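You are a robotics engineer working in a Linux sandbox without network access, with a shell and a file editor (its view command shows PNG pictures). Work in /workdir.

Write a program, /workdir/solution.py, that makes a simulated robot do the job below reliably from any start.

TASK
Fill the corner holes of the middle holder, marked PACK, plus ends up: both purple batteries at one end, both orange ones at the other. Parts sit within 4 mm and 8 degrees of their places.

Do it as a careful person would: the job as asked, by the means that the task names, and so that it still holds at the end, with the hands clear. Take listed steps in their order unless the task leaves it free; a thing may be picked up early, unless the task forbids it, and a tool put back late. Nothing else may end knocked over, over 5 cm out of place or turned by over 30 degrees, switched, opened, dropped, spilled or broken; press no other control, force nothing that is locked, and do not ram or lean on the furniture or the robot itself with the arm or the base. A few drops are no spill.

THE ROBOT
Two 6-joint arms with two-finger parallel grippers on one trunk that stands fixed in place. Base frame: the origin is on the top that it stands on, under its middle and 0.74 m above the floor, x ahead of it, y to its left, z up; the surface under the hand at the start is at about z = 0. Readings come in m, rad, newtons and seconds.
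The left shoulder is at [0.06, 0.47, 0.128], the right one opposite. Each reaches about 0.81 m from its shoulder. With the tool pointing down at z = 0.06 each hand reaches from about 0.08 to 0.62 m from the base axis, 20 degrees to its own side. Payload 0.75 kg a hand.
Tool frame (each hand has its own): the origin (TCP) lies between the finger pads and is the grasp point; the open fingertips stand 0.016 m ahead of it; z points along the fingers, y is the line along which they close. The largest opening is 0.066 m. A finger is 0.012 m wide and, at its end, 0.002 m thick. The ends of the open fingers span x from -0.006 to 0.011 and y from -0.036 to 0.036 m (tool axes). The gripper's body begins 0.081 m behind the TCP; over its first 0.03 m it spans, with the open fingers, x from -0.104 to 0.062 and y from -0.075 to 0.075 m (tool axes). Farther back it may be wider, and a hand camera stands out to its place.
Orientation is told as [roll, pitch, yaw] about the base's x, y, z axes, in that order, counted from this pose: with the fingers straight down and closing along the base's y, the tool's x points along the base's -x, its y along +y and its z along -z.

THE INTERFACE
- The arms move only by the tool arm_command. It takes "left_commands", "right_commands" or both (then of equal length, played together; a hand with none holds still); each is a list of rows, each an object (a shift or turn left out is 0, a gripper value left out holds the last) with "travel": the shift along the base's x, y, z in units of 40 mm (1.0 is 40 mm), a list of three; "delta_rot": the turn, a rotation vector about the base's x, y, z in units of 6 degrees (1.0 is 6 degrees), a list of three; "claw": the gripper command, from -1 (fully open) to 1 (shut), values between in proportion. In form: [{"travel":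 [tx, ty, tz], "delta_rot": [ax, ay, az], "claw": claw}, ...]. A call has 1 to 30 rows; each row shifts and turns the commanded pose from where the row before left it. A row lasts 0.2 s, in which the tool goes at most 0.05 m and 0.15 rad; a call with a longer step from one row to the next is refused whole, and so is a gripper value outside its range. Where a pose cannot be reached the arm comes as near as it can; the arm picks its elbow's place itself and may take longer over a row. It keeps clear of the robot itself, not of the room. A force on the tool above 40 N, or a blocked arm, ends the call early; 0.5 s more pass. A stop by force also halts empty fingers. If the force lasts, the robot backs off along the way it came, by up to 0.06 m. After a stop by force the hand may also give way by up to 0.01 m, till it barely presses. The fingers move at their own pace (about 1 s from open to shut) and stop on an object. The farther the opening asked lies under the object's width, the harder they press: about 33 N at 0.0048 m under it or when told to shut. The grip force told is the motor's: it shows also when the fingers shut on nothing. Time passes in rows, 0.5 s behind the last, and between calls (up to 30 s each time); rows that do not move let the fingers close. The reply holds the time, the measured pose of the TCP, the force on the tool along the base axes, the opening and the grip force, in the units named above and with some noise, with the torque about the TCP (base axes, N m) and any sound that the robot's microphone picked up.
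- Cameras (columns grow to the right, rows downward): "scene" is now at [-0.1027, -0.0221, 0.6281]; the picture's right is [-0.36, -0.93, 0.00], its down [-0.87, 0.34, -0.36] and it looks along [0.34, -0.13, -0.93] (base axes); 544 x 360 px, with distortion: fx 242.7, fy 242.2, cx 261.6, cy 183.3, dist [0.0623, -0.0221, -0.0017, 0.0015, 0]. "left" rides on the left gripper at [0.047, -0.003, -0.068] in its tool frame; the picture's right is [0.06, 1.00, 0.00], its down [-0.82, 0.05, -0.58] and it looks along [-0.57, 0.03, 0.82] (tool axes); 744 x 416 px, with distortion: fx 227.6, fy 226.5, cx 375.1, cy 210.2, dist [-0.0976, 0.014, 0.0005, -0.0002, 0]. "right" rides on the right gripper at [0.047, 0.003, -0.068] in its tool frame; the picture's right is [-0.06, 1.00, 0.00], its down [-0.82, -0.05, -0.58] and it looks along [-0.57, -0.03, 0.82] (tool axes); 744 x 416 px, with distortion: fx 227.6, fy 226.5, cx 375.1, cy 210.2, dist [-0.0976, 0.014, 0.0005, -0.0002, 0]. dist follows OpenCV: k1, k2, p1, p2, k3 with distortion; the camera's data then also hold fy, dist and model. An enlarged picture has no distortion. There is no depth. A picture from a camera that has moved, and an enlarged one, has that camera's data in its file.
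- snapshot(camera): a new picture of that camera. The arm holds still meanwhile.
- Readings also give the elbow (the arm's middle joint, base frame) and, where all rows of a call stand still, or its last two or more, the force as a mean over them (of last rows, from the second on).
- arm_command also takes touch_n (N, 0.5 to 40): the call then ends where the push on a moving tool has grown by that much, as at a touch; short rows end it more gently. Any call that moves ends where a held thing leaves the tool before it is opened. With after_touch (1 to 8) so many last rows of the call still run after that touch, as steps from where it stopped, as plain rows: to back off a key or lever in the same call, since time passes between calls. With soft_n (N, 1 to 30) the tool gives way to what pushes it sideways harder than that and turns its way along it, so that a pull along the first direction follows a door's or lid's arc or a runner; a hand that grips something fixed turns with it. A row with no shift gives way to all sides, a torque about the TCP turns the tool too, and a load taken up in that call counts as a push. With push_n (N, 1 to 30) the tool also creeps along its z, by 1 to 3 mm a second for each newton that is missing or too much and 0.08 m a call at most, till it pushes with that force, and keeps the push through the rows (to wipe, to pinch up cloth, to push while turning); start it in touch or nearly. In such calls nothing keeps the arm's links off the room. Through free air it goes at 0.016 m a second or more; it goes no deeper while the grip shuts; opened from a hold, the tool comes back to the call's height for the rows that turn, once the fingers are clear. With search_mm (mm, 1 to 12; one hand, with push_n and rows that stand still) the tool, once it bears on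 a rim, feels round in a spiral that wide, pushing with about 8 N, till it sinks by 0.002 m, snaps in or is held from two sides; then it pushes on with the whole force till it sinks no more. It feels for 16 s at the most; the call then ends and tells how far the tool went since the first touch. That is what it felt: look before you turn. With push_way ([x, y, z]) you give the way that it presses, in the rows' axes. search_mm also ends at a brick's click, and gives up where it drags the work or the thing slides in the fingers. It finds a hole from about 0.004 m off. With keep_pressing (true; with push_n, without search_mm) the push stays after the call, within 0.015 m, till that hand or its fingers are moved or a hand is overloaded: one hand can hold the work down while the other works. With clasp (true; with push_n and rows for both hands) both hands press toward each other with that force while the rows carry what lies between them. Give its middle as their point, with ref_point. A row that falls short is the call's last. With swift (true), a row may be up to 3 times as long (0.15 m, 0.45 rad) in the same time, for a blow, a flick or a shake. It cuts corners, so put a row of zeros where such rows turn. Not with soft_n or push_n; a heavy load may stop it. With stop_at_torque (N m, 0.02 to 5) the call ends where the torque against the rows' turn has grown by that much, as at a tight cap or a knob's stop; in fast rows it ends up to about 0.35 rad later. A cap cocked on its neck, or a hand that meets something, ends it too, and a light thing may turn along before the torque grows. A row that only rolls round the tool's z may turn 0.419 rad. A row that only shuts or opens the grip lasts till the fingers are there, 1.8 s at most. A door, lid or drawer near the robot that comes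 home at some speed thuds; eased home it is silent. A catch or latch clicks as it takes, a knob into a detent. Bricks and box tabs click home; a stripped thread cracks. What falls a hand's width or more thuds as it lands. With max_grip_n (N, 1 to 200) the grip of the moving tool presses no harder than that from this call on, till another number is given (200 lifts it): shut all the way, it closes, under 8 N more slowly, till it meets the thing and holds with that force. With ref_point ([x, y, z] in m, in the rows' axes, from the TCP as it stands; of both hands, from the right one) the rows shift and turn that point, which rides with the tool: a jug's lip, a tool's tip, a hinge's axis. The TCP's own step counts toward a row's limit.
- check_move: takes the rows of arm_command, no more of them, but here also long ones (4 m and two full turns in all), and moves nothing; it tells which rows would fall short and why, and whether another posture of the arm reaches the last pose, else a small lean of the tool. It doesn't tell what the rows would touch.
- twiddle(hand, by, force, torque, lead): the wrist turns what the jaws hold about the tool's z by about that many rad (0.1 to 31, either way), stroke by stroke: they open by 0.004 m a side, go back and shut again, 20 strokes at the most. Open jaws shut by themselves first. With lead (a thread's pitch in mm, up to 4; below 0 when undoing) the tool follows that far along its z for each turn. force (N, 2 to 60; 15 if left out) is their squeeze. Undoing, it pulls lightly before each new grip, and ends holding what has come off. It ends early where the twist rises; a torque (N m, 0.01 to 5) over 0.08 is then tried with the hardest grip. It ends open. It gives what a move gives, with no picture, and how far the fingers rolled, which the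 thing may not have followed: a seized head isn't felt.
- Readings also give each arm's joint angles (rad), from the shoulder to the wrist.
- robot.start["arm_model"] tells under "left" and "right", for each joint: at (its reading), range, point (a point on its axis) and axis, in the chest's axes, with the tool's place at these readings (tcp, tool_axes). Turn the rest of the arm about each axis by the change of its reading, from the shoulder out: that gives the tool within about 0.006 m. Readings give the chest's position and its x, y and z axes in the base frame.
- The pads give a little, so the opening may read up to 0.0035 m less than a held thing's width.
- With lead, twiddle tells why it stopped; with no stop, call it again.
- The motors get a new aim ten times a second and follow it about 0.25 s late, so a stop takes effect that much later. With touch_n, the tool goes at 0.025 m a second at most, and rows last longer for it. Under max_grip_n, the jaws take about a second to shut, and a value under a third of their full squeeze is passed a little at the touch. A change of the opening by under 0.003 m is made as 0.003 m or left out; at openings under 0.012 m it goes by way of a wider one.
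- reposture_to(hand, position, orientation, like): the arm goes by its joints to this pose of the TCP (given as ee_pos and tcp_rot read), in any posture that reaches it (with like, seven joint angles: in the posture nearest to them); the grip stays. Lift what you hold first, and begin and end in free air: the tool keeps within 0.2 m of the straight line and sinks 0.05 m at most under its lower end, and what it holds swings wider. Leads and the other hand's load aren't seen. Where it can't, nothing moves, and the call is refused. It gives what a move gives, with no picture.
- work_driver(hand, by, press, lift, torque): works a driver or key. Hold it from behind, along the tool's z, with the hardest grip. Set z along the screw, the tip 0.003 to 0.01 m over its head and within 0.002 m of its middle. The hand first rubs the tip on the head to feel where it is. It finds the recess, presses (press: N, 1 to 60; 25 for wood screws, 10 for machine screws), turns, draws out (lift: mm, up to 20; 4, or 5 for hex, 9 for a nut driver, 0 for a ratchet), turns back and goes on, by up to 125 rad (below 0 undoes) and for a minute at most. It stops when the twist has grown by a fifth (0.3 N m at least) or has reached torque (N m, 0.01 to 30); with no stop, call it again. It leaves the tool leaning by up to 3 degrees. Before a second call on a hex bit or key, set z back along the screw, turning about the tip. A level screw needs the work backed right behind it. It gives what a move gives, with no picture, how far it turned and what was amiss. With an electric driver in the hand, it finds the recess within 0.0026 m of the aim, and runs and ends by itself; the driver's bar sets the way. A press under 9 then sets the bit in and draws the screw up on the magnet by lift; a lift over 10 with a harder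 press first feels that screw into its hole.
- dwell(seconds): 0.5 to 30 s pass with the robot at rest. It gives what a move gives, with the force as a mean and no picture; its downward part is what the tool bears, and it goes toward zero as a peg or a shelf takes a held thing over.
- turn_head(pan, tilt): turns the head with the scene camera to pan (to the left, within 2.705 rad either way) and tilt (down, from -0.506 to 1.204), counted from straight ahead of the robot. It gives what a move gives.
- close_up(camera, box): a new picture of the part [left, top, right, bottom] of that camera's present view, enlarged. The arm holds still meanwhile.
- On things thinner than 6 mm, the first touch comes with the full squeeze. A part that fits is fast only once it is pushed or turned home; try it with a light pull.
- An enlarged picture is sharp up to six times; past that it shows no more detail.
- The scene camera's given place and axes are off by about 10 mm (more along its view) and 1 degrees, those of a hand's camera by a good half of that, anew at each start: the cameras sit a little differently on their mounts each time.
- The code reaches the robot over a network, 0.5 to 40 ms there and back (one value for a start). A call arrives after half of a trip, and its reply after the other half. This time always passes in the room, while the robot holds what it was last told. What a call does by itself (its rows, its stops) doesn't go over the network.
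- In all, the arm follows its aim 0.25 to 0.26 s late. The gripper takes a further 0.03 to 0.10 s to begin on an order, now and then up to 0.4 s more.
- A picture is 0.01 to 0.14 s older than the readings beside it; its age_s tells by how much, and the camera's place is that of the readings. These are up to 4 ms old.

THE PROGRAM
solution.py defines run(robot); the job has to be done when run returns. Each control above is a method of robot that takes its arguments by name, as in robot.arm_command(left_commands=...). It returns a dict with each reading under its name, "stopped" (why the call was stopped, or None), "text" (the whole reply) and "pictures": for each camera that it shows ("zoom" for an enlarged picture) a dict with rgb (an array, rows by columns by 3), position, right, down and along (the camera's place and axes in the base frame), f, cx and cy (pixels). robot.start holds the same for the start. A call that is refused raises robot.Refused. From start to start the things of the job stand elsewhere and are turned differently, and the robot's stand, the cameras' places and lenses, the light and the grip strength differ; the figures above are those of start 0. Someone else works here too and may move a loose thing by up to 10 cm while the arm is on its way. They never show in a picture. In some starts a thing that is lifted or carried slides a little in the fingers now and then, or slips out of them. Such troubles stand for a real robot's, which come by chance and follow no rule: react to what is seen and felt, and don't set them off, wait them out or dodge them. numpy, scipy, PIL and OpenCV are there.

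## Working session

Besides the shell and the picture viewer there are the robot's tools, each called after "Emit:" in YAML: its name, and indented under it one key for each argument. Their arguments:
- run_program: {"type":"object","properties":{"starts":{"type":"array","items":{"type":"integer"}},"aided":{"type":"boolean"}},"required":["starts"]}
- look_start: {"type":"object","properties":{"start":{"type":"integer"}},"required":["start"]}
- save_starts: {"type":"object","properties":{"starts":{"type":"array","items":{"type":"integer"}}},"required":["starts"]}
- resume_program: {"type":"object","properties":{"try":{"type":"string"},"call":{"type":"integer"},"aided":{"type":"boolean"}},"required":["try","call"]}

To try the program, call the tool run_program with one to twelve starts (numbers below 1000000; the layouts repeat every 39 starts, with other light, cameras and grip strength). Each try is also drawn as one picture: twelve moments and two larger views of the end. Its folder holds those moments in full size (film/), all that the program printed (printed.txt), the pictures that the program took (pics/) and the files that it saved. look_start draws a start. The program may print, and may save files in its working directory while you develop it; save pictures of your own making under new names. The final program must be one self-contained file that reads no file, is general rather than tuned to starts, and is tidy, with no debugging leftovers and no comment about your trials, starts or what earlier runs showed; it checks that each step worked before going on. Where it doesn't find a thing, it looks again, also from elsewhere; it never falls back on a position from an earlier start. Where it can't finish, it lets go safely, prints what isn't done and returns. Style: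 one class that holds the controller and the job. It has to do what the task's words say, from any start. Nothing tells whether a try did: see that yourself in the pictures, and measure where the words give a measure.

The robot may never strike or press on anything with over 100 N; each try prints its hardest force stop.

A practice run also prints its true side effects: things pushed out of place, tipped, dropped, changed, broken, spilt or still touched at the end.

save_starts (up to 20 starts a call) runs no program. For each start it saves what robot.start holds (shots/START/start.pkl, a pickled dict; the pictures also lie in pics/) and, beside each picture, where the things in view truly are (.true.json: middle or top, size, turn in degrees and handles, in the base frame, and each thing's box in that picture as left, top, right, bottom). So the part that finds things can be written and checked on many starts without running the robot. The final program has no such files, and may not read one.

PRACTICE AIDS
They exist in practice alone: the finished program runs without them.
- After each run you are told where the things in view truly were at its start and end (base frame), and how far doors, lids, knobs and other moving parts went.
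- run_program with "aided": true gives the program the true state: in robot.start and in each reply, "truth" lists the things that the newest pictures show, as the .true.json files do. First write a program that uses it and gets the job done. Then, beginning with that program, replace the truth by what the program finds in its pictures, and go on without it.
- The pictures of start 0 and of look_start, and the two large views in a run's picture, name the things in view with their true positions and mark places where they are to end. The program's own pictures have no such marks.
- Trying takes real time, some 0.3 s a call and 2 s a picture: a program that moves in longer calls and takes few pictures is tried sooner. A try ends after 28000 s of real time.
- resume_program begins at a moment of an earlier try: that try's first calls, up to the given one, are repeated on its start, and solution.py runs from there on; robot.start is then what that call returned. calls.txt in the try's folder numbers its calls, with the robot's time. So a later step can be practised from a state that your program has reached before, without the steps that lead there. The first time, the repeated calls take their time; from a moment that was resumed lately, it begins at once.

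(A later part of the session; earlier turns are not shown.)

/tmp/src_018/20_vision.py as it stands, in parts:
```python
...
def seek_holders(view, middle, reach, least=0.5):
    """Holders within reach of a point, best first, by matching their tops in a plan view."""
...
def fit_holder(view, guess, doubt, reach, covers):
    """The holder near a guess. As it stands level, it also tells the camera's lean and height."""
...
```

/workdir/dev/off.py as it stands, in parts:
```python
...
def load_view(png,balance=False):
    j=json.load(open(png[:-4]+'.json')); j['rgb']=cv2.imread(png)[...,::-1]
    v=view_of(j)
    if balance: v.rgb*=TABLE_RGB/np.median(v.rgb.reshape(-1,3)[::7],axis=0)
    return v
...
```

```bash
cd /workdir && sed -n 1,260p src/40_job.py
```

```text
    # ------------------------------------------------------------ knowing where things are

    def survey(self):
        """Move the arms aside and find the holders and batteries with the head camera."""
        for hand in self.hands:
            self.park(hand)
        self.note(self.robot.turn_head(pan=0.0, tilt=1.204))
        width, height = np.array(self.lenses["scene"]["rgb"].shape[1::-1]) // 3
        tiles = [self.picture("scene", [int(v) for v in (left, top, left + width, top + height)])
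                 for top in (height // 2, height // 2 + height - 2) for left in (2, width, 2 * width - 2)]
        plan = plan_view(tiles, np.array([-0.1, -0.58]), np.array([0.55, 0.58]), 0.0009)
        self.balance("scene", plan)
        self.holders = seek_holders(plan, np.array([0.2, 0.0]), np.array([0.28, 0.5]))[:3]
        self.batteries = find_batteries(plan, self.holders)
        places = clutter(plan)
        for holder in self.holders:
            places = places[np.linalg.norm(places - holder.xy, axis=1) > 0.1]
        for battery in self.batteries:
            places = places[np.linalg.norm(places - middle_of(battery)[:2], axis=1) > 0.05]
        self.clutter = places[(places[:, 0] > 0.2) & (abs(places[:, 1]) < 0.52)]
        if not self.sees_all():
            self.look_around()
        self.name_pack()

    def sees_all(self):
        colours = [battery.colour for battery in self.batteries]
        return len(self.holders) >= 3 and all(colours.count(colour) >= 2 for colour in COLOURS)

    def look_around(self):
        """Search with the hand cameras, from the far side, for what the head does not see."""
        for x, y, yaw in ((0.2, 0.06, 2.6), (0.2, 0.28, 2.6), (0.06, 0.2, 1.0), (0.3, 0.2, 0.0)):
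            for hand in self.hands:
                if not self.sees_all() and self.hover(hand, [x, y * hand.side, 0.22], -yaw * hand.side):
                    self.set_grip(hand, self.OPEN)
                    place = self.pose(hand)[0] * [1, 1, 0]
                    self.notice(self.look(hand, place, 0.25), place, 0.2)
                    self.park(hand)

    def notice(self, view, place, reach):
        """Take over the things that a hand camera shows round a place; returns the batteries."""
        holders = seek_holders(view, place, reach, 0.55)
        for holder in holders:
            known = min(self.holders, key=lambda old: np.linalg.norm(old.xy - holder.xy), default=None)
            if known and np.linalg.norm(known.xy - holder.xy) < 0.12:
                known.xy, known.yaw = holder.xy, known.yaw + wrap(holder.yaw - known.yaw, np.pi)
            else:
                self.holders.append(holder)
        seen = [battery for battery in find_batteries(view, holders or self.holders)
                if np.linalg.norm((middle_of(battery) - place)[:2]) < reach]
        for battery in seen:
            self.forget(battery, 0.055)
        self.batteries += seen
        return seen

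    def forget(self, battery, within):
        """Strike the known battery nearest to this one from the list."""
        known = nearest(self.batteries, battery, within)
        self.batteries = [other for other in self.batteries if other is not known]

    def name_pack(self):
        """PACK is the holder between the other two. Each colour gets the end nearer to its batteries."""
        if len(self.holders) >= 3:
            three = self.holders[:3]
            pack = min(three, key=lambda one: sum(np.linalg.norm(one.xy - other.xy) for other in three))
        else:
            pack = self.pack and next((one for one in self.holders
                                       if np.linalg.norm(one.xy - self.pack.xy) < 0.12), None)
        if not pack:
            raise RuntimeError("did not find the three holders")
        before = self.pack.yaw if self.pack else pack.yaw
        pack.yaw, self.pack = before + wrap(pack.yaw - before, np.pi), pack
        if not self.wanted:
            side = sum(base_to_holder(pack, battery.foot)[0] * (1 if battery.colour == COLOURS[0] else -1)
                       for battery in self.batteries)
            self.wanted = {hole: COLOURS[int(HOLES[hole, 0] * side < 0) if side else hole // 4] for hole in CORNERS}

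    def seat_of(self, hole):
        """The battery that belongs in a corner hole, as it stands there."""
        foot = holder_to_base(self.pack, HOLES[hole]) * [1, 1, 0] + FLOOR * UP
        return new_battery(self.wanted[hole], foot, UP, TOP - FLOOR)

    def next_hole(self, colour):
        """The free hole of this colour that lies farthest from the trunk."""
        free = [hole for hole in CORNERS if self.wanted[hole] == colour and hole not in self.filled]
        return max(free, key=lambda hole: self.seat_of(hole).foot[0], default=None)

    def tries_at(self, place):
        return sum(np.linalg.norm((place - earlier)[:2]) < 0.03 for earlier in self.tried)

    def next_battery(self):
        """The loose battery to take next: one on PACK first, one that gave trouble last."""
        seated = {hole: nearest(self.batteries, self.seat_of(hole), 0.016) for hole in self.filled}
        self.filled = {hole for hole, battery in seated.items() if battery}
        loose = [battery for battery in self.batteries if self.next_hole(battery.colour) is not None
                 and not any(battery is other for other in seated.values())]

        def rank(battery):
            middle = middle_of(battery)
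            on_pack = np.all(abs(base_to_holder(self.pack, middle)[:2]) < TOP_HALF + 0.004)
            return self.tries_at(middle) - 3 * on_pack + (battery.score < 0.5) + 0.5 * (not is_upright(battery))

        return min(loose, key=rank, default=None)

    def free_place(self, hand):
        """A bare spot in easy reach, as far from everything as a slanting hand needs."""
        taken = np.vstack([self.clutter] + [middle_of(battery)[:2] for battery in self.batteries]
                          + [holder_to_base(holder, HOLES * 1.8)[:, :2] for holder in self.holders])
        spots = np.array([[x, y * hand.side] for x in np.arange(0.2, 0.39, 0.02) for y in np.arange(0.0, 0.3, 0.02)])
        spots = spots[abs(np.linalg.norm(spots - hand.shoulder, axis=1) - 0.38) < 0.1]
        room = np.linalg.norm(spots[:, None] - taken, axis=2).min(1)
        way = np.linalg.norm(spots - self.pose(hand)[0][:2], axis=1)
        return spots[np.argmax(np.minimum(room, 0.17) - 0.1 * way)]

    # ------------------------------------------------------------ taking a battery

    def sight(self, hand, battery, doubt=(0.04, 0.006), margin=0.013):
        """Measure a resting battery with the hand camera."""
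        view = self.look(hand, ends_of(battery), margin)
        found = fit_battery(view, battery, doubt, 0.004)
        if found.score < 0.7:
            again = nearest(find_batteries(view, self.holders), battery, 0.03)
            if again and is_upright(again) == is_upright(battery):
                shift = pixels(view, middle_of(again))
                shift = on_level(view, shift, middle_of(battery)[2]) - middle_of(battery)
                guess = new_battery(battery.colour, battery.foot + shift, battery.axis, battery.hidden)
                found = max(found, fit_battery(view, guess, doubt, 0.003), key=lambda fit: fit.score)
        if found.score < 0.45:
            raise RuntimeError(f"lost sight of the {battery.colour} battery")
        return self.adopt(hand, found)

    def inspect(self, hand, battery):
        """Hover over where the head saw a battery and find out how it and its neighbours rest."""
        self.set_grip(hand, self.OPEN)
        place = middle_of(battery) * [1, 1, 0]
        if not self.hover(hand, place + self.HOVER * UP, 0.0):
            raise RuntimeError(f"found no way to the {battery.colour} battery")
        view = self.look(hand, place + TOP * UP, 0.085)
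        battery = nearest(self.notice(view, place, 0.11), battery, 0.11)
        if not battery:
            raise RuntimeError("the battery is no longer where the head saw it")
        guesses = look_alikes(view, battery) if is_upright(battery) else [battery]
        found = max((fit_battery(view, guess, (0.07, 0.01), 0.004) for guess in guesses),
                    key=lambda fit: fit.score + 0.3 * is_borne(fit, self.holders)
                    - ((hand.offset[2] + fit.raised) / 0.025) ** 2)
        if found.score < 0.4:
            raise RuntimeError(f"cannot make out how the {battery.colour} battery rests")
        found = self.adopt(hand, found)
        self.notice(found.view, place, 0.11)
        self.forget(found, 0.02)
        return found

    def grip_pose(self, battery, grip):
        """The tool's pose for a grip; its yaw counts from the way a lying battery's minus end points."""
        if is_upright(battery):
            axes = tool_axes(grip.yaw, grip.tilt)
            return battery.foot + self.GRIP_HEIGHT * UP - PADS_AHEAD * axes[:, 2], axes
        axes = tool_axes(bearing(-battery.axis) + grip.yaw, grip.tilt)
        tips = middle_of(battery) + grip.along * battery.axis + (0.005 * np.sin(grip.tilt) - RADIUS + 0.002) * UP
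        return tips - TIP_AHEAD * axes[:, 2], axes

    def approach(self, hand, battery, grips):
        """Go over the battery for the grip that leaves most room; returns that grip, or None."""
        def merit(grip):
            place, axes = self.grip_pose(battery, grip)
            room = min(self.room((place + rise * UP, axes), grip.opening + 0.002) for rise in (0.0, 0.015, 0.03))
            turned = np.linalg.norm(rotvec_of(axes @ FINGERS_DOWN.T))
            return min(room, 0.02) - 0.001 * turned - 0.018 * abs(grip.tilt) if room > 0.001 else -1.0

        for value, grip in sorted(((merit(grip), grip) for grip in grips), key=lambda entry: -entry[0]):
            place, axes = self.grip_pose(battery, grip)
            if value > -1.0 and self.travel(hand, (place + 0.045 * UP, axes), [(place, axes)]):
                return grip
        return None

    def grasp(self, hand, battery, grip):
        """Come down round the battery under the camera's eye, and shut the fingers on it."""
        self.set_grip(hand, grip.opening)
        for rise, within in ((0.027, 0.003), (0.0, 0.0022)):
            for _ in range(4):
                place, axes = self.grip_pose(battery, grip)
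                self.move(hand, place + rise * UP, axes, 0.008)
                battery = self.sight(hand, battery)
                miss = self.grip_pose(battery, grip)[0] + rise * UP - self.pose(hand)[0]
                if abs(miss).max() < within:
                    break
            if abs(miss).max() > 0.005:
                raise RuntimeError(f"could not bring the fingers round the {battery.colour} battery")
        place, axes = self.pose(hand)
        self.set_grip(hand, 0.0)
        if not -0.005 < self.opening(hand) - grip.width < 0.003:
            raise RuntimeError(f"the fingers did not shut squarely on the {battery.colour} battery")
        middle, axis = (middle_of(battery) - place) @ axes * [1, 0, 1], battery.axis @ axes
        axis = unit(axis * [1, 0, 1]) if grip.width < LENGTH else axis
        hand.held = new_battery(battery.colour, middle - LENGTH / 2 * axis, axis)
        self.rise(hand, battery.hidden + 0.012, 0.004)

    def track_held(self, hand, view, hidden=0.0, trust=0.1):
        """Measure the battery in the fingers anew; the old place stands unless a new one fits better."""
        view = self.from_tool(hand, view)
        unmoved, found = (fit_held(view, hand.held, reach, hidden) for reach in (0.0004, 0.002))
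        if found.score < 0.65:
            fits = [fit_held(view, shifted_in_pads(hand.held, slid, swung), 0.003, hidden)
                    for slid in np.arange(-0.02, 0.013, 0.004) for swung in np.radians([0, -8, 8, -17, 17])]
            found = fit_held(view, max([found] + fits, key=lambda fit: fit.score), 0.001, hidden)
        if found.score > max(0.45, unmoved.score + trust):
            hand.held = found
        return max(found.score, unmoved.score) > 0.45

    def check_held(self, hand):
        return self.track_held(hand, self.look(hand, ends_of(self.carried(hand)), 0.022), trust=-1.0)

    @staticmethod
    def holds_well(hand):
        """Whether the battery points straight out of the fingers, and far enough to go into a hole."""
        return hand.held.axis[2] < -0.97 and 0.038 < hand.held.foot[2] < 0.058

    def let_go(self, hand, opening):
        self.set_grip(hand, opening)
        hand.held = None
        self.rise(hand, 0.04, 0.006)

    def set_down(self, hand):
        """Put the held battery on a free spot: standing if the grip allows that, else lying."""
        spot = self.free_place(hand)
        across = bearing(spot - hand.shoulder) + np.pi / 2 * hand.side
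        standing = hand.held.axis[2] < -0.45
        for yaw in across + np.radians([0, 180, -45, 45, -90, 90, -135, 135]):
            axes = tool_axes(yaw)
            axis = axes @ hand.held.axis
            axes = turn(swing(axis, UP if standing else unit(axis * [1, 1, 0]))) @ axes
            place = np.r_[spot, LENGTH / 2 if standing else RADIUS] - axes @ middle_of(hand.held)
            if self.travel(hand, (place + 0.018 * UP, axes), [(place, axes)]):
                break
        else:
            raise RuntimeError("found no way to a free spot")
        if standing and self.check_held(hand):
            self.steer(hand, np.zeros(3), swing(self.carried(hand).axis, UP))
        self.lower_to_touch(hand, 0.05)
        self.let_go(hand, min(self.opening(hand) + 0.02, self.OPEN))

    def stand_up(self, hand, battery):
        """Stand a lying battery on its minus end; where there is no room for that, lay it in the open."""
        slanting = [new_grip(self.STRADDLE, tilt=self.SLANT, along=0.003)]
        for _ in range(2):
            grip = self.approach(hand, battery, slanting)
            if grip:
                battery = self.sight(hand, battery, margin=0.025)
                if shows_plus(battery):
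                    break
            battery = new_battery(battery.colour, ends_of(battery)[1], -battery.axis)
        else:
            yaws = (0.0, np.pi)
            grip = self.approach(hand, battery, [new_grip(self.LOOSE, yaw, along=along) for yaw in yaws
                                                 for along in (0.0, -0.014, 0.014)]
                                 + [new_grip(self.OPEN, yaw - np.pi / 2, width=LENGTH) for yaw in yaws])
            if not grip:
                raise RuntimeError(f"there is no room for the fingers round the {battery.colour} battery")
            battery = self.sight(hand, battery, margin=0.025)
        self.grasp(hand, battery, grip)
        self.set_down(hand)
```

```bash
cd /workdir && sed -n 260,500p src/40_job.py; cat src/90_run.py dev/devlog.py dev/job.py dev/ed.py
```

```text
        self.set_down(hand)

    def take(self, hand, battery):
        """Take a standing battery by its plus end."""
        tilts = np.radians([0] if battery.hidden else [0, -25, 25])
        grip = self.approach(hand, battery, [new_grip(self.STRADDLE, yaw, tilt) for tilt in tilts
                                             for yaw in np.radians(range(0, 360, 15))])
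        if not grip:
            raise RuntimeError(f"there is no room for the hand round the {battery.colour} battery")
        battery = self.sight(hand, battery, margin=0.025)
        if not shows_plus(battery):
            raise RuntimeError(f"the {battery.colour} battery does not show its plus end")
        self.grasp(hand, battery, grip)
        if not self.check_held(hand):
            raise RuntimeError("cannot make out the battery in the fingers")

    # ------------------------------------------------------------ filling a hole

    def covers(self, hand):
        """The bodies that may hide parts of PACK from a hand's camera."""
        place, axes = self.pose(hand)
        fingers = finger_points(self.opening(hand))
        batteries = [self.seat_of(hole) for hole in self.filled] + ([self.carried(hand)] if hand.held else [])
        return ([place + fingers[side * fingers[:, 1] > 0] @ axes.T for side in (-1, 1)]
                + [np.vstack([ring(one.foot + along * one.axis, one.axis, RADIUS) for along in (one.hidden, LENGTH)])
                   for one in batteries])

    def measure_pack(self, hand, view, reach):
        """Fit PACK in a hand camera's view, searching within reach if it is not where it was."""
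        covers = self.covers(hand)
        found = fit_holder(view, self.pack, (0.05, 0.01), 0.003, covers)
        if found.score < 0.75:
            fits = [found, fit_holder(view, self.pack, (0.07, 0.01), 0.007, covers)]
            for guess in seek_holders(view, self.pack.xy, reach, 0.3)[:2]:
                guess.yaw = self.pack.yaw + wrap(guess.yaw - self.pack.yaw, np.pi)
                fits.append(fit_holder(view, guess, (0.07, 0.01), 0.004, covers))
            found = max(fits, key=lambda fit: fit.score)
        if found.score < 0.5:
            raise RuntimeError("lost sight of PACK")
        found = self.adopt(hand, found)
        self.pack.xy, self.pack.yaw = found.xy, found.yaw

    def find_pack(self, hand):
        """Look at PACK from beyond it, where the fingers do not hide it."""
        yaw = wrap(self.pack.yaw - np.pi / 2, np.pi)
        if not self.hover(hand, np.r_[self.pack.xy, self.HOVER] + 0.05 * heading(yaw), yaw):
            raise RuntimeError("found no way to PACK")
        self.measure_pack(hand, self.look(hand, np.r_[self.pack.xy, TOP], 0.1), 0.11)

    def watch(self, hand, hole):
        """Where the held battery's foot is from the middle of a hole's rim, and the battery's axis."""
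        points = np.vstack([holder_to_base(self.pack, HOLES), ends_of(self.carried(hand))])
        view = self.look(hand, points, 0.014)
        self.measure_pack(hand, view, 0.03)
        if not self.track_held(hand, view, max(TOP - self.carried(hand).foot[2], 0.0)):
            raise RuntimeError("cannot make out the battery in the fingers")
        battery = self.carried(hand)
        return battery.foot - holder_to_base(self.pack, HOLES[hole]), battery.axis

    def carry_over(self, hand, hole):
        """Bring the held battery over its hole, with the fingers closing along the holder."""
        for _ in range(3):
            rim = holder_to_base(self.pack, HOLES[hole])
            square = wrap(self.pack.yaw - np.pi / 2, np.pi)
            for yaw in square + np.radians([0, 25, -25, 180, 155, 205, 50, -50]):
                axes = turn(swing(tool_axes(yaw) @ hand.held.axis, UP)) @ tool_axes(yaw)
                high, low = (rim + rise * UP - axes @ hand.held.foot for rise in (0.049, FLOOR - TOP))
                if (gap_to_trunk(low + BODY_POINTS @ axes.T) > 0.005
                        and self.travel(hand, (high, axes), [(low, axes)])):
                    break
            else:
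                raise RuntimeError("found no way to PACK")
            self.measure_pack(hand, self.look(hand, np.r_[self.pack.xy, TOP], 0.1), 0.11)
            if np.linalg.norm(holder_to_base(self.pack, HOLES[hole]) - rim) < 0.03:
                return
        raise RuntimeError("PACK does not stay in its place")

    def line_up(self, hand, hole, frame):
        """Hold the battery leaning, with its low edge just over the hole."""
        leaning = turn(self.LEAN * frame[1]) @ UP
        goal, within = np.array([-0.0015, 0.0, 0.0055]), np.array([0.001, 0.0007, 0.0025])
        battery = self.carried(hand)
        foot, axis = battery.foot - holder_to_base(self.pack, HOLES[hole]), battery.axis
        if foot[2] > 0.03:
            self.steer(hand, np.r_[-foot[:2], 0.0], step=0.01)
            self.steer(hand, (goal + 0.008 * UP) @ frame - foot * UP, swing(axis, leaning), 0.008)
        for tries in range(12):
            foot, axis = self.watch(hand, hole)
            if not self.holds_well(hand):
                raise RuntimeError("the battery has shifted too far in the fingers")
            miss, spin = goal - frame @ foot, swing(axis, leaning)
            crooked = np.linalg.norm(spin) > 0.05
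            if crooked or abs(miss[2]) > within[2] or abs(miss).max() > 0.005:
                self.steer(hand, miss @ frame, spin * crooked, 0.003)
            elif np.any(abs(miss) > within * (1 + 0.08 * tries)):
                self.nudge(hand, (miss * (abs(miss) > 0.7 * within)) @ frame)
            else:
                return foot
        raise RuntimeError("could not hold the battery still over its hole")

    def thread(self, hand, hole):
        """Dip the leaning battery's low edge into the hole and twist it to and fro; True once it slips in."""
        toward = unit(np.r_[hand.shoulder - self.seat_of(hole).foot[:2], 0.0])
        frame = np.array([toward, np.cross(UP, toward), UP])
        self.steer(hand, (-0.002 - self.line_up(hand, hole, frame)[2]) * UP)
        for tries in range(9):
            ahead, aside, height = frame @ self.watch(hand, hole)[0]
            if height < -0.0035:
                return True
            if not -0.006 < ahead < 0.0018 or abs(aside) > 0.003:
                return False
            if tries % 2:
                self.steer(hand, -0.002 * UP)
            else:
                shift = [max(-0.0005 - ahead, 0.0), -aside * (abs(aside) > 0.0006), 0.0]
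                self.nudge(hand, shift @ frame, self.TWIST)
        return False

    def seat(self, hand, hole):
        """Right the threaded battery and lower it; True once it has been let go at the bottom."""
        battery = self.carried(hand)
        aside = (holder_to_base(self.pack, HOLES[hole]) - battery.foot) * [1, 1, 0]
        self.steer(hand, aside - 0.008 * UP, swing(battery.axis, UP))
        depth = -self.watch(hand, hole)[0][2]
        if depth < 0.007:
            self.nudge(hand, np.zeros(3), self.TWIST)
            depth = -self.watch(hand, hole)[0][2]
        for _ in range(3):
            left = min(TOP - FLOOR - 0.002, hand.held.foot[2] - TIP_AHEAD - 0.005) - depth
            if depth < 0.007 or left < 0.0025:
                break
            self.steer(hand, -min(left, 0.012) * UP, step=0.003)
            depth = -self.watch(hand, hole)[0][2]
        if depth > 0.014:
            self.let_go(hand, self.LOOSE)
        return depth > 0.014

    def confirm(self, hand, hole):
        """See from above that the hole holds its battery, down, upright and with the plus end up."""
        seat = self.seat_of(hole)
        view = self.look(hand, np.vstack([holder_to_base(self.pack, HOLES), ends_of(seat)]), 0.016)
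        self.measure_pack(hand, view, 0.03)
        seat, view = self.seat_of(hole), self.placed(hand, view)
        found = fit_battery(view, seat, (0.002, 0.004), 0.002)
        miss = found.foot - seat.foot - (found.view.eye - view.eye)
        if found.score < 0.45 or abs(miss).max() > 0.003 or not shows_plus(found):
            raise RuntimeError(f"the {seat.colour} battery does not sit in its hole")
        self.filled.add(hole)

    def insert(self, hand):
        self.find_pack(hand)
        hole = self.next_hole(hand.held.colour)
        self.carry_over(hand, hole)
        for _ in range(4):
            if self.thread(hand, hole) and self.seat(hand, hole):
                return self.confirm(hand, hole)
            self.rise(hand, TOP + 0.015 - self.carried(hand).foot[2], 0.003)
        raise RuntimeError("the battery did not find its hole")

    # ------------------------------------------------------------ the job

    def bring(self, battery):
        """Take one battery a step further: into its hole if it stands, else onto its foot."""
        start, seat = middle_of(battery), self.seat_of(self.next_hole(battery.colour)).foot
        hands = sorted((hand for hand in self.hands if 0.09 < self.stretch(hand, start) < 0.64),
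                       key=lambda hand: max(self.stretch(hand, start), self.stretch(hand, seat)))
        if not hands:
            raise RuntimeError(f"the {battery.colour} battery is out of reach")
        hand = hands[self.tries_at(start) // 2 % len(hands)]
        self.tried.append(start)
        battery = self.inspect(hand, battery)
        for hole in CORNERS:
            if battery.hidden and nearest([battery], self.seat_of(hole), 0.008):
                return self.confirm(hand, hole)
        if not is_upright(battery):
            return self.stand_up(hand, battery)
        self.take(hand, battery)
        if self.stretch(hand, seat) < 0.57 and self.holds_well(hand):
            self.insert(hand)
        else:
            self.set_down(hand)

    def recover(self, hand):
        """After a setback: draw the hand up and set down what it still holds."""
        if hand.held and self.opening(hand) < RADIUS:
            hand.held = None
        if not hand.held and self.pose(hand)[0][2] < 0.1 and RADIUS < self.opening(hand) < self.LOOSE - 0.004:
            self.set_grip(hand, self.LOOSE)
        if self.pose(hand)[0][2] < 0.1:
            self.rise(hand, 0.045, 0.005)
        if hand.held:
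            self.set_down(hand)
        hand.lean, hand.offset = np.eye(3), np.zeros(3)

    def attempt(self, step, *arguments):
        """Try a step; tell what went wrong instead of raising it."""
        try:
            return step(*arguments)
        except (RuntimeError, self.robot.Refused) as trouble:
            print("Setback:", trouble)
            return False

    def one_round(self):
        """Look at the table and deal with one battery; True once nothing is left to do."""
        for hand in self.hands:
            if not hand.calibrated:
                self.calibrate(hand)
                self.park(hand)
        self.survey()
        battery = self.next_battery()
        if len(self.filled) == len(CORNERS):
            return True
        if not battery:
            raise RuntimeError("found no battery for the holes that are still empty")
        self.bring(battery)
        return None

    def work(self):
        for hand in self.hands:
            self.attempt(self.park, hand)
        for _ in range(self.ROUNDS):
            outcome = self.attempt(self.one_round)
            if outcome:
                print("Done: all four corner holes of PACK hold their batteries, plus ends up.")
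                return
            for hand in self.hands if outcome is False else ():
                any(self.attempt(self.recover, hand) is None for _ in range(3))
        for hand in self.hands:
            self.attempt(self.park, hand)
        missing = [self.wanted[hole] for hole in self.wanted if hole not in self.filled] or ["any"]
        print("Not done: no battery is seated in the corner holes for:", ", ".join(missing))


def run(robot):
    BatteryPacker(robot).work()


import time, traceback, builtins
np.set_printoptions(precision=1,suppress=True,linewidth=200)
LOG=open('log.txt','w')
def log(*a): builtins.print(*a,file=LOG,flush=True)
def mm(v): return np.round(np.asarray(v,float)*1e3,1)
class Dev(BatteryPacker):
    ROUNDS=11
    def __init__(s,robot):
        super().__init__(robot); s.n=0; s.depth=0; s.stats=[]; s.last=None; s.notes={}
    def show(s,v,*items,tag=''):
        im=np.clip(v.rgb[...,::-1],0,255).astype(np.uint8).copy()
        for vv,seg in items:
            for q in edge_frame(vv,seg)[0]:
                if abs(q).max()<5000: cv2.circle(im,tuple(np.int32(q*16).tolist()),8,(0,255,0),-1,cv2.LINE_AA,4)
        cv2.putText(im,f'{s.n} {tag}',(4,16),0,0.55,(255,255,255),1)
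        cv2.imwrite(f'dbg_{s.n:03d}.jpg',im); s.n+=1; return f'#{s.n-1}'
    def sb(s,b,v=None): v=v or b.view; return v,battery_outline(v.eye,b.foot,b.axis,b.hidden)
    def look(s,*a): s.last=super().look(*a); return s.last
    def tell(s,b): return f"{b.colour[0]}{'S' if is_upright(b) else 'L'}{'h' if b.hidden else ''} {mm(middle_of(b))} {getattr(b,'score',0):.2f}"
    def st(s,h): return f"lean {np.degrees(rotvec_of(h.lean))} dz {h.offset[2]*1e3:.1f}"
    def balance(s,c,v):
        super().balance(c,v)
        if c=='scene': s.plan=v
    def survey(s):
        try: super().survey()
        finally:
            log(f"== t {s.reading['t']:.0f} survey",s.show(s.plan,*[s.sb(b,s.plan) for b in s.batteries]),[(mm(h.xy).tolist(),round(np.degrees(h.yaw))) for h in s.holders],[s.tell(b) for b in s.batteries],len(s.clutter),s.filled)
    def inspect(s,h,b):
        log('inspect',h.name,s.tell(b))
        b=super().inspect(h,b); log('  found',s.show(b.view,s.sb(b),tag='inspect'),s.tell(b),s.st(h),[s.tell(o) for o in s.batteries]); return b
    def sight(s,h,b,*a,**k):
        b=super().sight(h,b,*a,**k); p,R=s.pose(h)
        log('  sight',s.show(b.view,s.sb(b),tag='sight'),s.tell(b),'in tool',mm((middle_of(b)-p)@R),s.st(h)); return b
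    def approach(s,h,b,g):
        g=super().approach(h,b,g); log('  grip',g and (round(np.degrees(g.yaw)),round(np.degrees(g.tilt)),g.along,g.opening,round(s.room(s.grip_pose(b,g),g.opening)*1e3))); return g
    def check_held(s,h):
        r=super().check_held(h); v=s.from_tool(h,s.last)
        log('  held',s.show(v,s.sb(h.held,v),tag='held'),r,mm(h.held.foot),np.degrees(h.held.axis[:2]),round(getattr(h.held,'score',0),2),s.opening(h)); return r
    def find_pack(s,h):
        super().find_pack(h); v=s.placed(h,s.last); log('  pack',s.show(v,(v,holder_to_base(s.pack,HOLDER_OUTLINE)),tag='pack'),mm(s.pack.xy),f'{np.degrees(s.pack.yaw):.1f} {s.hs:.2f}',s.st(h))
    def adopt(s,h,f):
        if hasattr(f,'xy'): s.hs=f.score
        return super().adopt(h,f)
    def watch(s,h,hole):
        foot,axis=super().watch(h,hole)
        t=unit(np.r_[h.shoulder-s.seat_of(hole).foot[:2],0]); F=np.array([t,np.cross(UP,t),UP]); v=s.from_tool(h,s.last)
        log('   ',traceback.extract_stack()[-2].name[:7],s.show(v,s.sb(h.held,v),(s.placed(h,v),holder_to_base(s.pack,HOLDER_OUTLINE)),tag='watch'),'foot',mm(F@foot),'ax',np.degrees(F@axis)[:2],'H',mm(s.pack.xy),f'{np.degrees(s.pack.yaw):.1f} {s.hs:.2f}','held',mm(h.held.foot),f'{np.degrees(h.held.axis[0]):.1f} {getattr(h.held,'score',0):.2f}','F',F@np.array(s.reading[h.name+'_ft_force']))
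        return foot,axis
    def thread(s,h,hole):
        r=super().thread(h,hole); s.stats.append('+' if r else '-'); log('  thread',r); return r
    def seat(s,h,hole):
        r=super().seat(h,hole); s.stats.append('' if r else 's'); return r
    def confirm(s,h,hole):
        try: super().confirm(h,hole)
        finally: v=s.placed(h,s.last); log('  confirm',s.show(v,s.sb(s.seat_of(hole),v),tag='confirm'),s.filled)
    def set_down(s,h):
        log('  set_down',mm(s.free_place(h))); s.stats.append('D'); return super().set_down(h)
    def attempt(s,step,*a):
        try: return step(*a)
        except (RuntimeError,s.robot.Refused) as e:
            log('SETBACK',e,s.last and s.show(s.last,tag='setback'),[f.name for f in traceback.extract_tb(e.__traceback__)]); s.stats.append('!'); s.notes[str(e)[:70]]=s.notes.get(str(e)[:70],0)+1; return False
def run(robot):
    s=Dev(robot); s.work(); print(''.join(s.stats),s.notes)
V,A,C,J,B='src/20_vision.py','src/25_arm.py','src/30_control.py','src/40_job.py','src/10_base.py'
def sub(path, old, new):
    s=open(path).read(); assert s.count(old)==1,(path,old,s.count(old)); open(path,'w').write(s.replace(old,new))
def span(path, first, last, new):
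    s=open(path).read(); i=s.index(first); j=s.index(last,i+1) if last else len(s); open(path,'w').write(s[:i]+new+s[j:])
```

```bash
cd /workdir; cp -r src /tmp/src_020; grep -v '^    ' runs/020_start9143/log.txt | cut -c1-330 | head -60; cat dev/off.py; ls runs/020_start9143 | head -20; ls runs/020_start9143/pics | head
```

```text
== t 22 survey #0 [([120.5, 208.5], 90), ([120.5, -310.5], 90), ([120.5, -51.0], 90)] ['pS [  52.5 -256.4   25.2] 0.98', 'pS [120.6 -67.8  55.3] 0.65', 'oS [292.9 268.5  25.2] 0.95', 'oS [118.9  70.   25.2] 0.90'] 190 set()
inspect right pS [120.6 -67.8  55.3] 0.65
  found #1 pS [112.2 -65.2  55.2] 0.96 lean [-0.8 -1.6  0. ] dz 1.2 ['pS [  52.5 -256.4   25.2] 0.98', 'oS [292.9 268.5  25.2] 0.95', 'oS [118.9  70.   25.2] 0.90']
  grip (0, 0, 0.0, 0.032, 32)
  sight #2 pS [111.6 -65.3  55.2] 0.93 in tool [ 0.8 -3.6 69.1] lean [-0.8 -1.2  0. ] dz -0.8
  sight #3 pS [111.5 -64.9  55.2] 0.92 in tool [ 0.4  0.  50.8] lean [-0.7 -1.1  0. ] dz -0.8
  sight #4 pS [111.6 -65.1  55.2] 0.79 in tool [-0.4  0.8 23.3] lean [-0.7 -1.1  0. ] dz -0.6
  held #5 True [-0.6  0.4 46.9] [-0.2 -0.8] 0.82 0.0126
  pack #6 [111.3 -47.3] 89.2 1.00 lean [-0.9 -1.3  0. ] dz -0.4
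  thread True
  confirm #14 {0}
== t 61 survey #15 [([120.5, 208.5], 90), ([120.5, -310.5], 90), ([122.0, -51.0], 90)] ['pS [  52.5 -256.4   25.2] 0.98', 'pSh [138.6 -80.8  28.2] 0.75', 'oS [292.9 268.6  25.2] 0.94', 'oS [119.   69.9  25.2] 0.91'] 190 {0}
inspect right pS [  52.5 -256.4   25.2] 0.98
  found #16 pS [  43.1 -253.7   25.2] 0.86 lean [-0.6 -1.6 -0. ] dz 2.5 ['pSh [138.6 -80.8  28.2] 0.75', 'oS [292.9 268.6  25.2] 0.94', 'oS [119.   69.9  25.2] 0.91']
  grip (0, 0, 0.0, 0.032, 34)
  sight #17 pS [  42.2 -254.5   25.2] 0.94 in tool [ 1.4 -2.7 67.4] lean [-0.7 -1.3  0. ] dz -0.7
  sight #18 pS [  41.9 -254.2   25.2] 0.96 in tool [ 0.6 -0.  51.1] lean [-0.7 -1.2  0. ] dz -1.2
  sight #19 pS [  42.  -254.2   25.2] 0.92 in tool [-0.3  1.1 22.5] lean [-0.6 -1.1  0. ] dz -1.1
  held #20 True [-0.6  0.4 47.3] [ 0.  -0.8] 0.91 0.0128
  pack #21 [112.1 -48. ] 90.2 0.93 lean [-0.7 -0.4  0. ] dz -1.6
  thread True
  confirm #29 {0, 1}
== t 102 survey #30 [([120.5, 208.5], 90), ([120.5, -310.5], 90), ([120.5, -52.5], 90)] ['pSh [137.  -81.5  28.2] 0.72', 'pSh [106.4 -82.3  28.2] 0.65', 'oS [292.9 268.4  25.2] 0.95', 'oS [118.9  69.9  25.2] 0.92'] 191 {0, 1}
inspect left oS [292.9 268.4  25.2] 0.95
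  found #31 oS [282.6 263.2  25.2] 0.92 lean [ 1.9 -0.2 -0. ] dz 0.3 ['pSh [137.  -81.5  28.2] 0.72', 'pSh [106.4 -82.3  28.2] 0.65', 'oS [118.9  69.9  25.2] 0.92']
  grip (0, 0, 0.0, 0.032, 68)
  sight #32 oS [282.  264.7  25.2] 0.79 in tool [ 2.2  2.2 68.2] lean [ 2.3 -0.2 -0. ] dz -0.9
  sight #33 oS [282.5 264.9  25.2] 0.90 in tool [ 0.4 -0.4 50.2] lean [ 2.1  0.1 -0. ] dz -1.8
  sight #34 oS [282.7 265.3  25.2] 0.84 in tool [-1.1 -0.3 22.9] lean [ 2.1  0.1 -0. ] dz -1.4
  held #35 True [-0.9  0.3 47.9] [-0.1 -0.7] 0.76 0.0126
  pack #36 [106.6 -58.6] 93.9 0.89 lean [ 1.8 -1.4  0. ] dz -3.4
  thread True
  confirm #44 {0, 1, 4}
== t 140 survey #45 [([120.5, 208.5], 90), ([120.5, -310.5], 90), ([120.5, -51.0], 90)] ['pSh [138.2 -80.4  28.2] 0.70', 'pSh [106.6 -80.2  28.2] 0.67', 'oS [119.   70.   25.2] 0.92', 'oSh [136.7 -20.5  28.2] 0.81'] 190 {0, 1, 4}
inspect left oS [119.   70.   25.2] 0.92
  found #46 oS [106.4  65.8  25.2] 1.00 lean [ 1.2 -2.7  0. ] dz 0.2 ['pSh [138.2 -80.4  28.2] 0.70', 'pSh [106.6 -80.2  28.2] 0.67', 'oSh [130.  -26.5  28.2] 0.86']
  grip (0, 0, 0.0, 0.032, 44)
  sight #47 oS [104.9  66.8  25.2] 0.95 in tool [ 0.9  2.1 67.8] lean [ 1.3 -2.   0. ] dz -2.0
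  sight #48 oS [104.7  66.9  25.2] 0.97 in tool [ 1.5 -0.2 50.2] lean [ 1.3 -1.8  0. ] dz -2.5
  sight #49 oS [105.   67.1  25.2] 0.89 in tool [-0.3 -0.8 23. ] lean [ 1.4 -1.8  0. ] dz -2.2
  held #50 True [-0.4 -0.2 47.4] [-0.1  0.1] 0.86 0.0128
  pack #51 [103.9 -55.7] -86.1 0.83 lean [ 2.4 -1.9  0. ] dz -3.5
SETBACK the battery has shifted too far in the fingers #55 ['attempt', 'one_round', 'bring', 'insert', 'thread', 'thread', 'line_up']
  set_down [300.  60.]
  held #56 True [-10.    0.1  33.2] [20.6 -0.6] 0.85 0.0128
== t 194 survey #57 [([120.5, 208.5], 90), ([120.5, -310.5], 90), ([135.5, -43.5], -96)] ['pSh [147.9 -75.2  28.2] 0.74', 'pSh [117.7 -71.2  28.2] 0.73', 'oL [319.8  63.2   7.1] 0.87', 'oSh [154.3 -15.5  28.2] 0.86'] 190 {0, 1, 4}
inspect right oSh [154.3 -15.5  28.2] 0.86
  found #58 oSh [144.5 -13.6  28.3] 0.83 lean [-1.5 -0.7 -0. ] dz 3.5 ['oL [319.8  63.2   7.1] 0.87', 'pSh [107.2 -71.3  28.2] 0.78', 'pSh [137.8 -75.   28.2] 0.75']
  grip (0, 0, 0.0, 0.032, 5)
  sight #59 oSh [144.7 -13.1  28.3] 0.88 in tool [ 1.  -1.9 67. ] lean [-1.4 -1.6 -0. ] dz -0.1
  sight #60 oSh [144.5 -12.7  28.3] 0.91 in tool [ 0.9 -0.5 52.5] lean [-1.  -1.4 -0. ] dz -0.3
  sight #61 oSh [144.5 -12.3  28.3] 0.86 in tool [ 0.2  1.4 21.7] lean [-1.3 -1.6 -0. ] dz -0.1
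  held #62 True [-0.3  0.4 46.5] [ 0.4 -0.7] 0.8 0.0128
  pack #63 [125.7 -43.1] -96.9 0.87 lean [-0.8 -1.1 -0. ] dz -1.1
SETBACK the battery has shifted too far in the fingers #66 ['attempt', 'one_round', 'bring', 'insert', 'thread', 'thread', 'line_up']
  set_down [ 320. -120.]
  held #67 True [-0.9 -0.  36.7] [ 1.8 -0.2] 0.84 0.0128
== t 240 survey #68 [([120.5, 208.5], 90), ([120.5, -310.5], 90), ([137.0, -40.5], -96)] ['pSh [149.7 -71.7  28.2] 0.77', 'pSh [118.8 -67.8  28.2] 0.72', 'oS [ 330.4 -119.3   25.2] 0.94', 'oL [319.7  63.2   7.1] 0.88'] 190 set()
inspect right pSh [149.7 -71.7  28.2] 0.77
  found #69 pSh [141.2 -68.4  28.3] 0.94 lean [-0.6 -2.2  0. ] dz 1.4 ['oS [ 330.4 -119.3   25.2] 0.94', 'oL [319.7  63.2   7.1] 0.88', 'pSh [110.8 -64.3  28.2] 0.97']
import pickle,glob,sys,json
for f in sorted(glob.glob('/workdir/src/[12]*.py')): exec(open(f).read())
sys.path.insert(0,'/workdir'); from mont import mont
np.set_printoptions(precision=2,suppress=True,linewidth=180)
def view_of(p,gain=None):
    rgb=p['rgb'].astype(np.float32)
    if gain is not None: rgb=rgb*gain
    ax=Rotation.from_matrix(np.array([p['right'],p['down'],p['along']])).as_matrix()
    return SimpleNamespace(rgb=rgb,f=p['f'],centre=np.array([p['cx'],p['cy']]),axes=ax,eye=np.array(p['position']))
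def tool_pose(l,h): return np.array(l[h+'_ee_pos']),Rotation.from_euler('xyz',l[h+'_tcp_rot']).as_matrix()@FINGERS_DOWN
def in_tool(v,p,R): return moved(moved(v,None,-p),R.T,0,np.zeros(3))
def draw(v,seg,ok=None,im=None):
    im=np.clip(v.rgb[...,::-1],0,255).astype(np.uint8).copy() if im is None else im
    m,n=edge_frame(v,seg)
    for k,q in enumerate(m):
        if abs(q).max()<5000: cv2.circle(im,tuple(np.int32(q*16).tolist()),16,(0,255,0) if ok is None or ok[k] else (0,0,255),-1,cv2.LINE_AA,4)
    return im
def bout(b,v=None): v=v or b.view; return battery_outline(v.eye,b.foot,b.axis,b.hidden)
def load_view(png,balance=False):
    j=json.load(open(png[:-4]+'.json')); j['rgb']=cv2.imread(png)[...,::-1]
    v=view_of(j)
    if balance: v.rgb*=TABLE_RGB/np.median(v.rgb.reshape(-1,3)[::7],axis=0)
    return v
def given_mount(start,name):
    s=pickle.load(open(f'/workdir/shots/{start}/start.pkl','rb'))
    arm=arm_chain(s['arm_model'][name],np.array(s['chest position'])); p=s['pictures'][name]
    cam=Rotation.from_matrix([p[k] for k in ("right","down","along")]).as_matrix()
    return arm.tool.T@(p['position']-arm.tcp),cam@arm.tool
calls.txt
dbg_000.jpg
dbg_001.jpg
dbg_002.jpg
dbg_003.jpg
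dbg_004.jpg
dbg_005.jpg
dbg_006.jpg
dbg_007.jpg
dbg_008.jpg
dbg_009.jpg
dbg_010.jpg
dbg_011.jpg
dbg_012.jpg
dbg_013.jpg
dbg_014.jpg
dbg_015.jpg
dbg_016.jpg
dbg_017.jpg
dbg_018.jpg
000_left.json
000_left.png
000_right.json
000_right.png
000_scene.json
000_scene.png
009_zoom.json
009_zoom.png
016_zoom.json
016_zoom.png
```

```bash
cd /workdir && grep -n "close_up" runs/020_start9143/calls.txt | awk 'NR>=60 && NR<=85' | cut -c1-170; head -5 runs/020_start9143/calls.txt | cut -c1-200
```

```text
147:147 124.5 s close_up
149:149 127.7 s close_up
151:151 129.8 s close_up
153:153 131.1 s close_up
155:155 131.9 s close_up
158:158 134.8 s close_up
162:162 140.5 s close_up
163:163 140.5 s close_up
164:164 140.5 s close_up
165:165 140.5 s close_up
166:166 140.5 s close_up
167:167 140.5 s close_up
171:171 147.0 s close_up
174:174 150.1 s close_up
177:177 152.3 s close_up
179:179 153.7 s close_up
182:182 156.0 s close_up
185:185 160.0 s close_up
188:188 163.7 s close_up
191:191 165.9 s close_up
193:193 167.9 s close_up
195:195 170.9 s close_up
199:199 177.2 s close_up
217:217 193.5 s close_up
218:218 193.5 s close_up
219:219 193.5 s close_up
1 0.1 s check_move
2 3.4 s arm_command
3 3.4 s check_move
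4 6.3 s arm_command
5 7.0 s arm_command
```

View /workdir/runs/020_start9143/dbg_046.jpg

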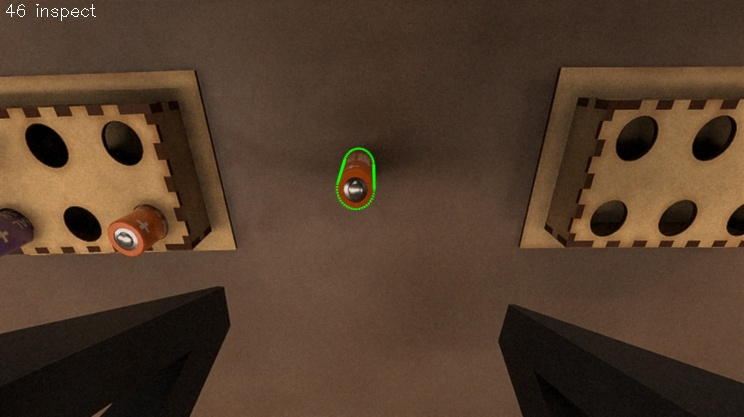

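```bash
cd /workdir && cat > /tmp/a.py <<'E'
exec(open('dev/off.py').read())
v=load_view('runs/020_start9143/pics/171_zoom.png',True)
for h in seek_holders(v,np.array([.119,.07,0]),.11,.45):
    f=fit_holder(v,h,(0.07,0.01),0.004,[])
    print(h.xy*1e3,np.degrees(h.yaw),h.score,'fit',f.score, getattr(f,'xy',None), np.degrees(getattr(f,'yaw',0)))
E
python3 /tmp/a.py
```

```text
Traceback (most recent call last):
  File "/tmp/a.py", line 2, in <module>
    v=load_view('runs/020_start9143/pics/171_zoom.png',True)
  File "<string>", line 20, in load_view
FileNotFoundError: [Errno 2] No such file or directory: 'runs/020_start9143/pics/171_zoom.json'
```

```bash
cd /workdir && ls runs/020_start9143/pics | tr '\n' ' '; grep -c close_up runs/020_start9143/calls.txt
```

```text
000_left.json 000_left.png 000_right.json 000_right.png 000_scene.json 000_scene.png 009_zoom.json 009_zoom.png 016_zoom.json 016_zoom.png 021_zoom.json 021_zoom.png 022_zoom.json 022_zoom.png 023_zoom.json 023_zoom.png 024_zoom.json 024_zoom.png 025_zoom.json 025_zoom.png 026_zoom.json 026_zoom.png 031_zoom.json 031_zoom.png 034_zoom.json 034_zoom.png 038_zoom.json 038_zoom.png 040_zoom.json 040_zoom.png 043_zoom.json 043_zoom.png 047_zoom.json 047_zoom.png 050_zoom.json 050_zoom.png 053_zoom.json 053_zoom.png 056_zoom.json 056_zoom.png 058_zoom.json 058_zoom.png 060_zoom.json 060_zoom.png 063_zoom.json 063_zoom.png 065_zoom.json 065_zoom.png 067_zoom.json 067_zoom.png 071_zoom.json 071_zoom.png 076_zoom.json 076_zoom.png 077_zoom.json 077_zoom.png 078_zoom.json 078_zoom.png 079_zoom.json 079_zoom.png 080_zoom.json 080_zoom.png 081_zoom.json 081_zoom.png 086_zoom.json 086_zoom.png 089_zoom.json 089_zoom.png 092_zoom.json 092_zoom.png 095_zoom.json 095_zoom.png 098_zoom.json 098_zoom.png 102_zoom.json 102_zoom.png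 105_zoom.json 105_zoom.png 108_zoom.json 108_zoom.png 111_zoom.json 111_zoom.png 113_zoom.json 113_zoom.png 115_zoom.json 115_zoom.png 118_zoom.json 118_zoom.png 120_zoom.json 120_zoom.png 122_zoom.json 122_zoom.png 126_zoom.json 126_zoom.png 131_zoom.json 131_zoom.png 132_zoom.json 132_zoom.png 133_zoom.json 133_zoom.png 134_zoom.json 134_zoom.png 135_zoom.json 135_zoom.png 136_zoom.json 136_zoom.png 140_zoom.json 140_zoom.png 144_zoom.json 144_zoom.png 147_zoom.json 147_zoom.png 149_zoom.json 149_zoom.png 153_zoom.json 153_zoom.png 156_zoom.json 156_zoom.png 159_zoom.json 159_zoom.png 163_zoom.json 163_zoom.png 165_zoom.json 165_zoom.png 167_zoom.json 167_zoom.png 169_zoom.json 169_zoom.png 172_zoom.json 172_zoom.png 174_zoom.json 174_zoom.png 176_zoom.json 176_zoom.png 179_zoom.json 179_zoom.png 184_zoom.json 184_zoom.png 185_zoom.json 185_zoom.png 186_zoom.json 186_zoom.png 187_zoom.json 187_zoom.png 188_zoom.json 188_zoom.png 189_zoom.json 189_zoom.png 194_zoom.json 194_zoom.png 197_zoom.json 197_zoom.png 200_zoom.json 200_zoom.png 202_zoom.json 202_zoom.png 206_zoom.json 206_zoom.png 209_zoom.json 209_zoom.png 213_zoom.json 213_zoom.png 216_zoom.json 216_zoom.png 218_zoom.json 218_zoom.png 220_zoom.json 220_zoom.png 225_zoom.json 225_zoom.png 245_zoom.json 245_zoom.png 246_zoom.json 246_zoom.png 247_zoom.json 247_zoom.png 248_zoom.json 248_zoom.png 249_zoom.json 249_zoom.png 250_zoom.json 250_zoom.png 254_zoom.json 254_zoom.png 257_zoom.json 257_zoom.png 261_zoom.json 261_zoom.png 263_zoom.json 263_zoom.png 266_zoom.json 266_zoom.png 269_zoom.json 269_zoom.png 272_zoom.json 272_zoom.png 276_zoom.json 276_zoom.png 278_zoom.json 278_zoom.png 282_zoom.json 282_zoom.png 302_zoom.json 302_zoom.png 303_zoom.json 303_zoom.png 304_zoom.json 304_zoom.png 305_zoom.json 305_zoom.png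 306_zoom.json 306_zoom.png 307_zoom.json 307_zoom.png 311_zoom.json 311_zoom.png 314_zoom.json 314_zoom.png 317_zoom.json 317_zoom.png 319_zoom.json 319_zoom.png 323_zoom.json 323_zoom.png 326_zoom.json 326_zoom.png 329_zoom.json 329_zoom.png 332_zoom.json 332_zoom.png 334_zoom.json 334_zoom.png 336_zoom.json 336_zoom.png 339_zoom.json 339_zoom.png 341_zoom.json 341_zoom.png 343_zoom.json 343_zoom.png 345_zoom.json 345_zoom.png 347_zoom.json 347_zoom.png 349_zoom.json 349_zoom.png 352_zoom.json 352_zoom.png 357_zoom.json 357_zoom.png 358_zoom.json 358_zoom.png 359_zoom.json 359_zoom.png 360_zoom.json 360_zoom.png 361_zoom.json 361_zoom.png 362_zoom.json 362_zoom.png 366_zoom.json 366_zoom.png 369_zoom.json 369_zoom.png 372_zoom.json 372_zoom.png 374_zoom.json 374_zoom.png 378_zoom.json 378_zoom.png 381_zoom.json 381_zoom.png 384_zoom.json 384_zoom.png 387_zoom.json 387_zoom.png 389_zoom.json 389_zoom.png 391_zoom.json 391_zoom.png 393_zoom.json 393_zoom.png 396_zoom.json 396_zoom.png 398_zoom.json 398_zoom.png 401_zoom.json 401_zoom.png 405_zoom.json 405_zoom.png 406_zoom.json 406_zoom.png 407_zoom.json 407_zoom.png 408_zoom.json 408_zoom.png 409_zoom.json 409_zoom.png 410_zoom.json 410_zoom.png 414_zoom.json 414_zoom.png 418_zoom.json 418_zoom.png 421_zoom.json 421_zoom.png 423_zoom.json 423_zoom.png 426_zoom.json 426_zoom.png 429_zoom.json 429_zoom.png 432_zoom.json 432_zoom.png 435_zoom.json 435_zoom.png 437_zoom.json 437_zoom.png 439_zoom.json 439_zoom.png 441_zoom.json 441_zoom.png 444_zoom.json 444_zoom.png 446_zoom.json 446_zoom.png 448_zoom.json 448_zoom.png 450_zoom.json 450_zoom.png 452_zoom.json 452_zoom.png 454_zoom.json 454_zoom.png 457_zoom.json 457_zoom.png 461_zoom.json 461_zoom.png 462_zoom.json 462_zoom.png 463_zoom.json 463_zoom.png 464_zoom.json 464_zoom.png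 465_zoom.json 465_zoom.png 466_zoom.json 466_zoom.png 471_zoom.json 471_zoom.png 474_zoom.json 474_zoom.png 477_zoom.json 477_zoom.png 479_zoom.json 479_zoom.png 482_zoom.json 482_zoom.png 485_zoom.json 485_zoom.png 488_zoom.json 488_zoom.png 491_zoom.json 491_zoom.png 493_zoom.json 493_zoom.png 496_zoom.json 496_zoom.png 498_zoom.json 498_zoom.png 500_zoom.json 500_zoom.png 502_zoom.json 502_zoom.png 504_zoom.json 504_zoom.png 506_zoom.json 506_zoom.png 508_zoom.json 508_zoom.png 511_zoom.json 511_zoom.png 516_zoom.json 516_zoom.png 517_zoom.json 517_zoom.png 518_zoom.json 518_zoom.png 519_zoom.json 519_zoom.png 520_zoom.json 520_zoom.png 521_zoom.json 521_zoom.png 194
```

```bash
cd /workdir && sed -i 's/171_zoom/194_zoom/' /tmp/a.py && python3 /tmp/a.py
```

```text
[ 77.  185.5] 6.000000000000001 0.6282837 fit 0.5044510385756676 [0.08 0.19] 2.9902310502529192
[ 90.5 -47. ] 6.000000000000001 0.61202025 fit 0.44886363636363635 [ 0.09 -0.04] 4.521114189175307
```

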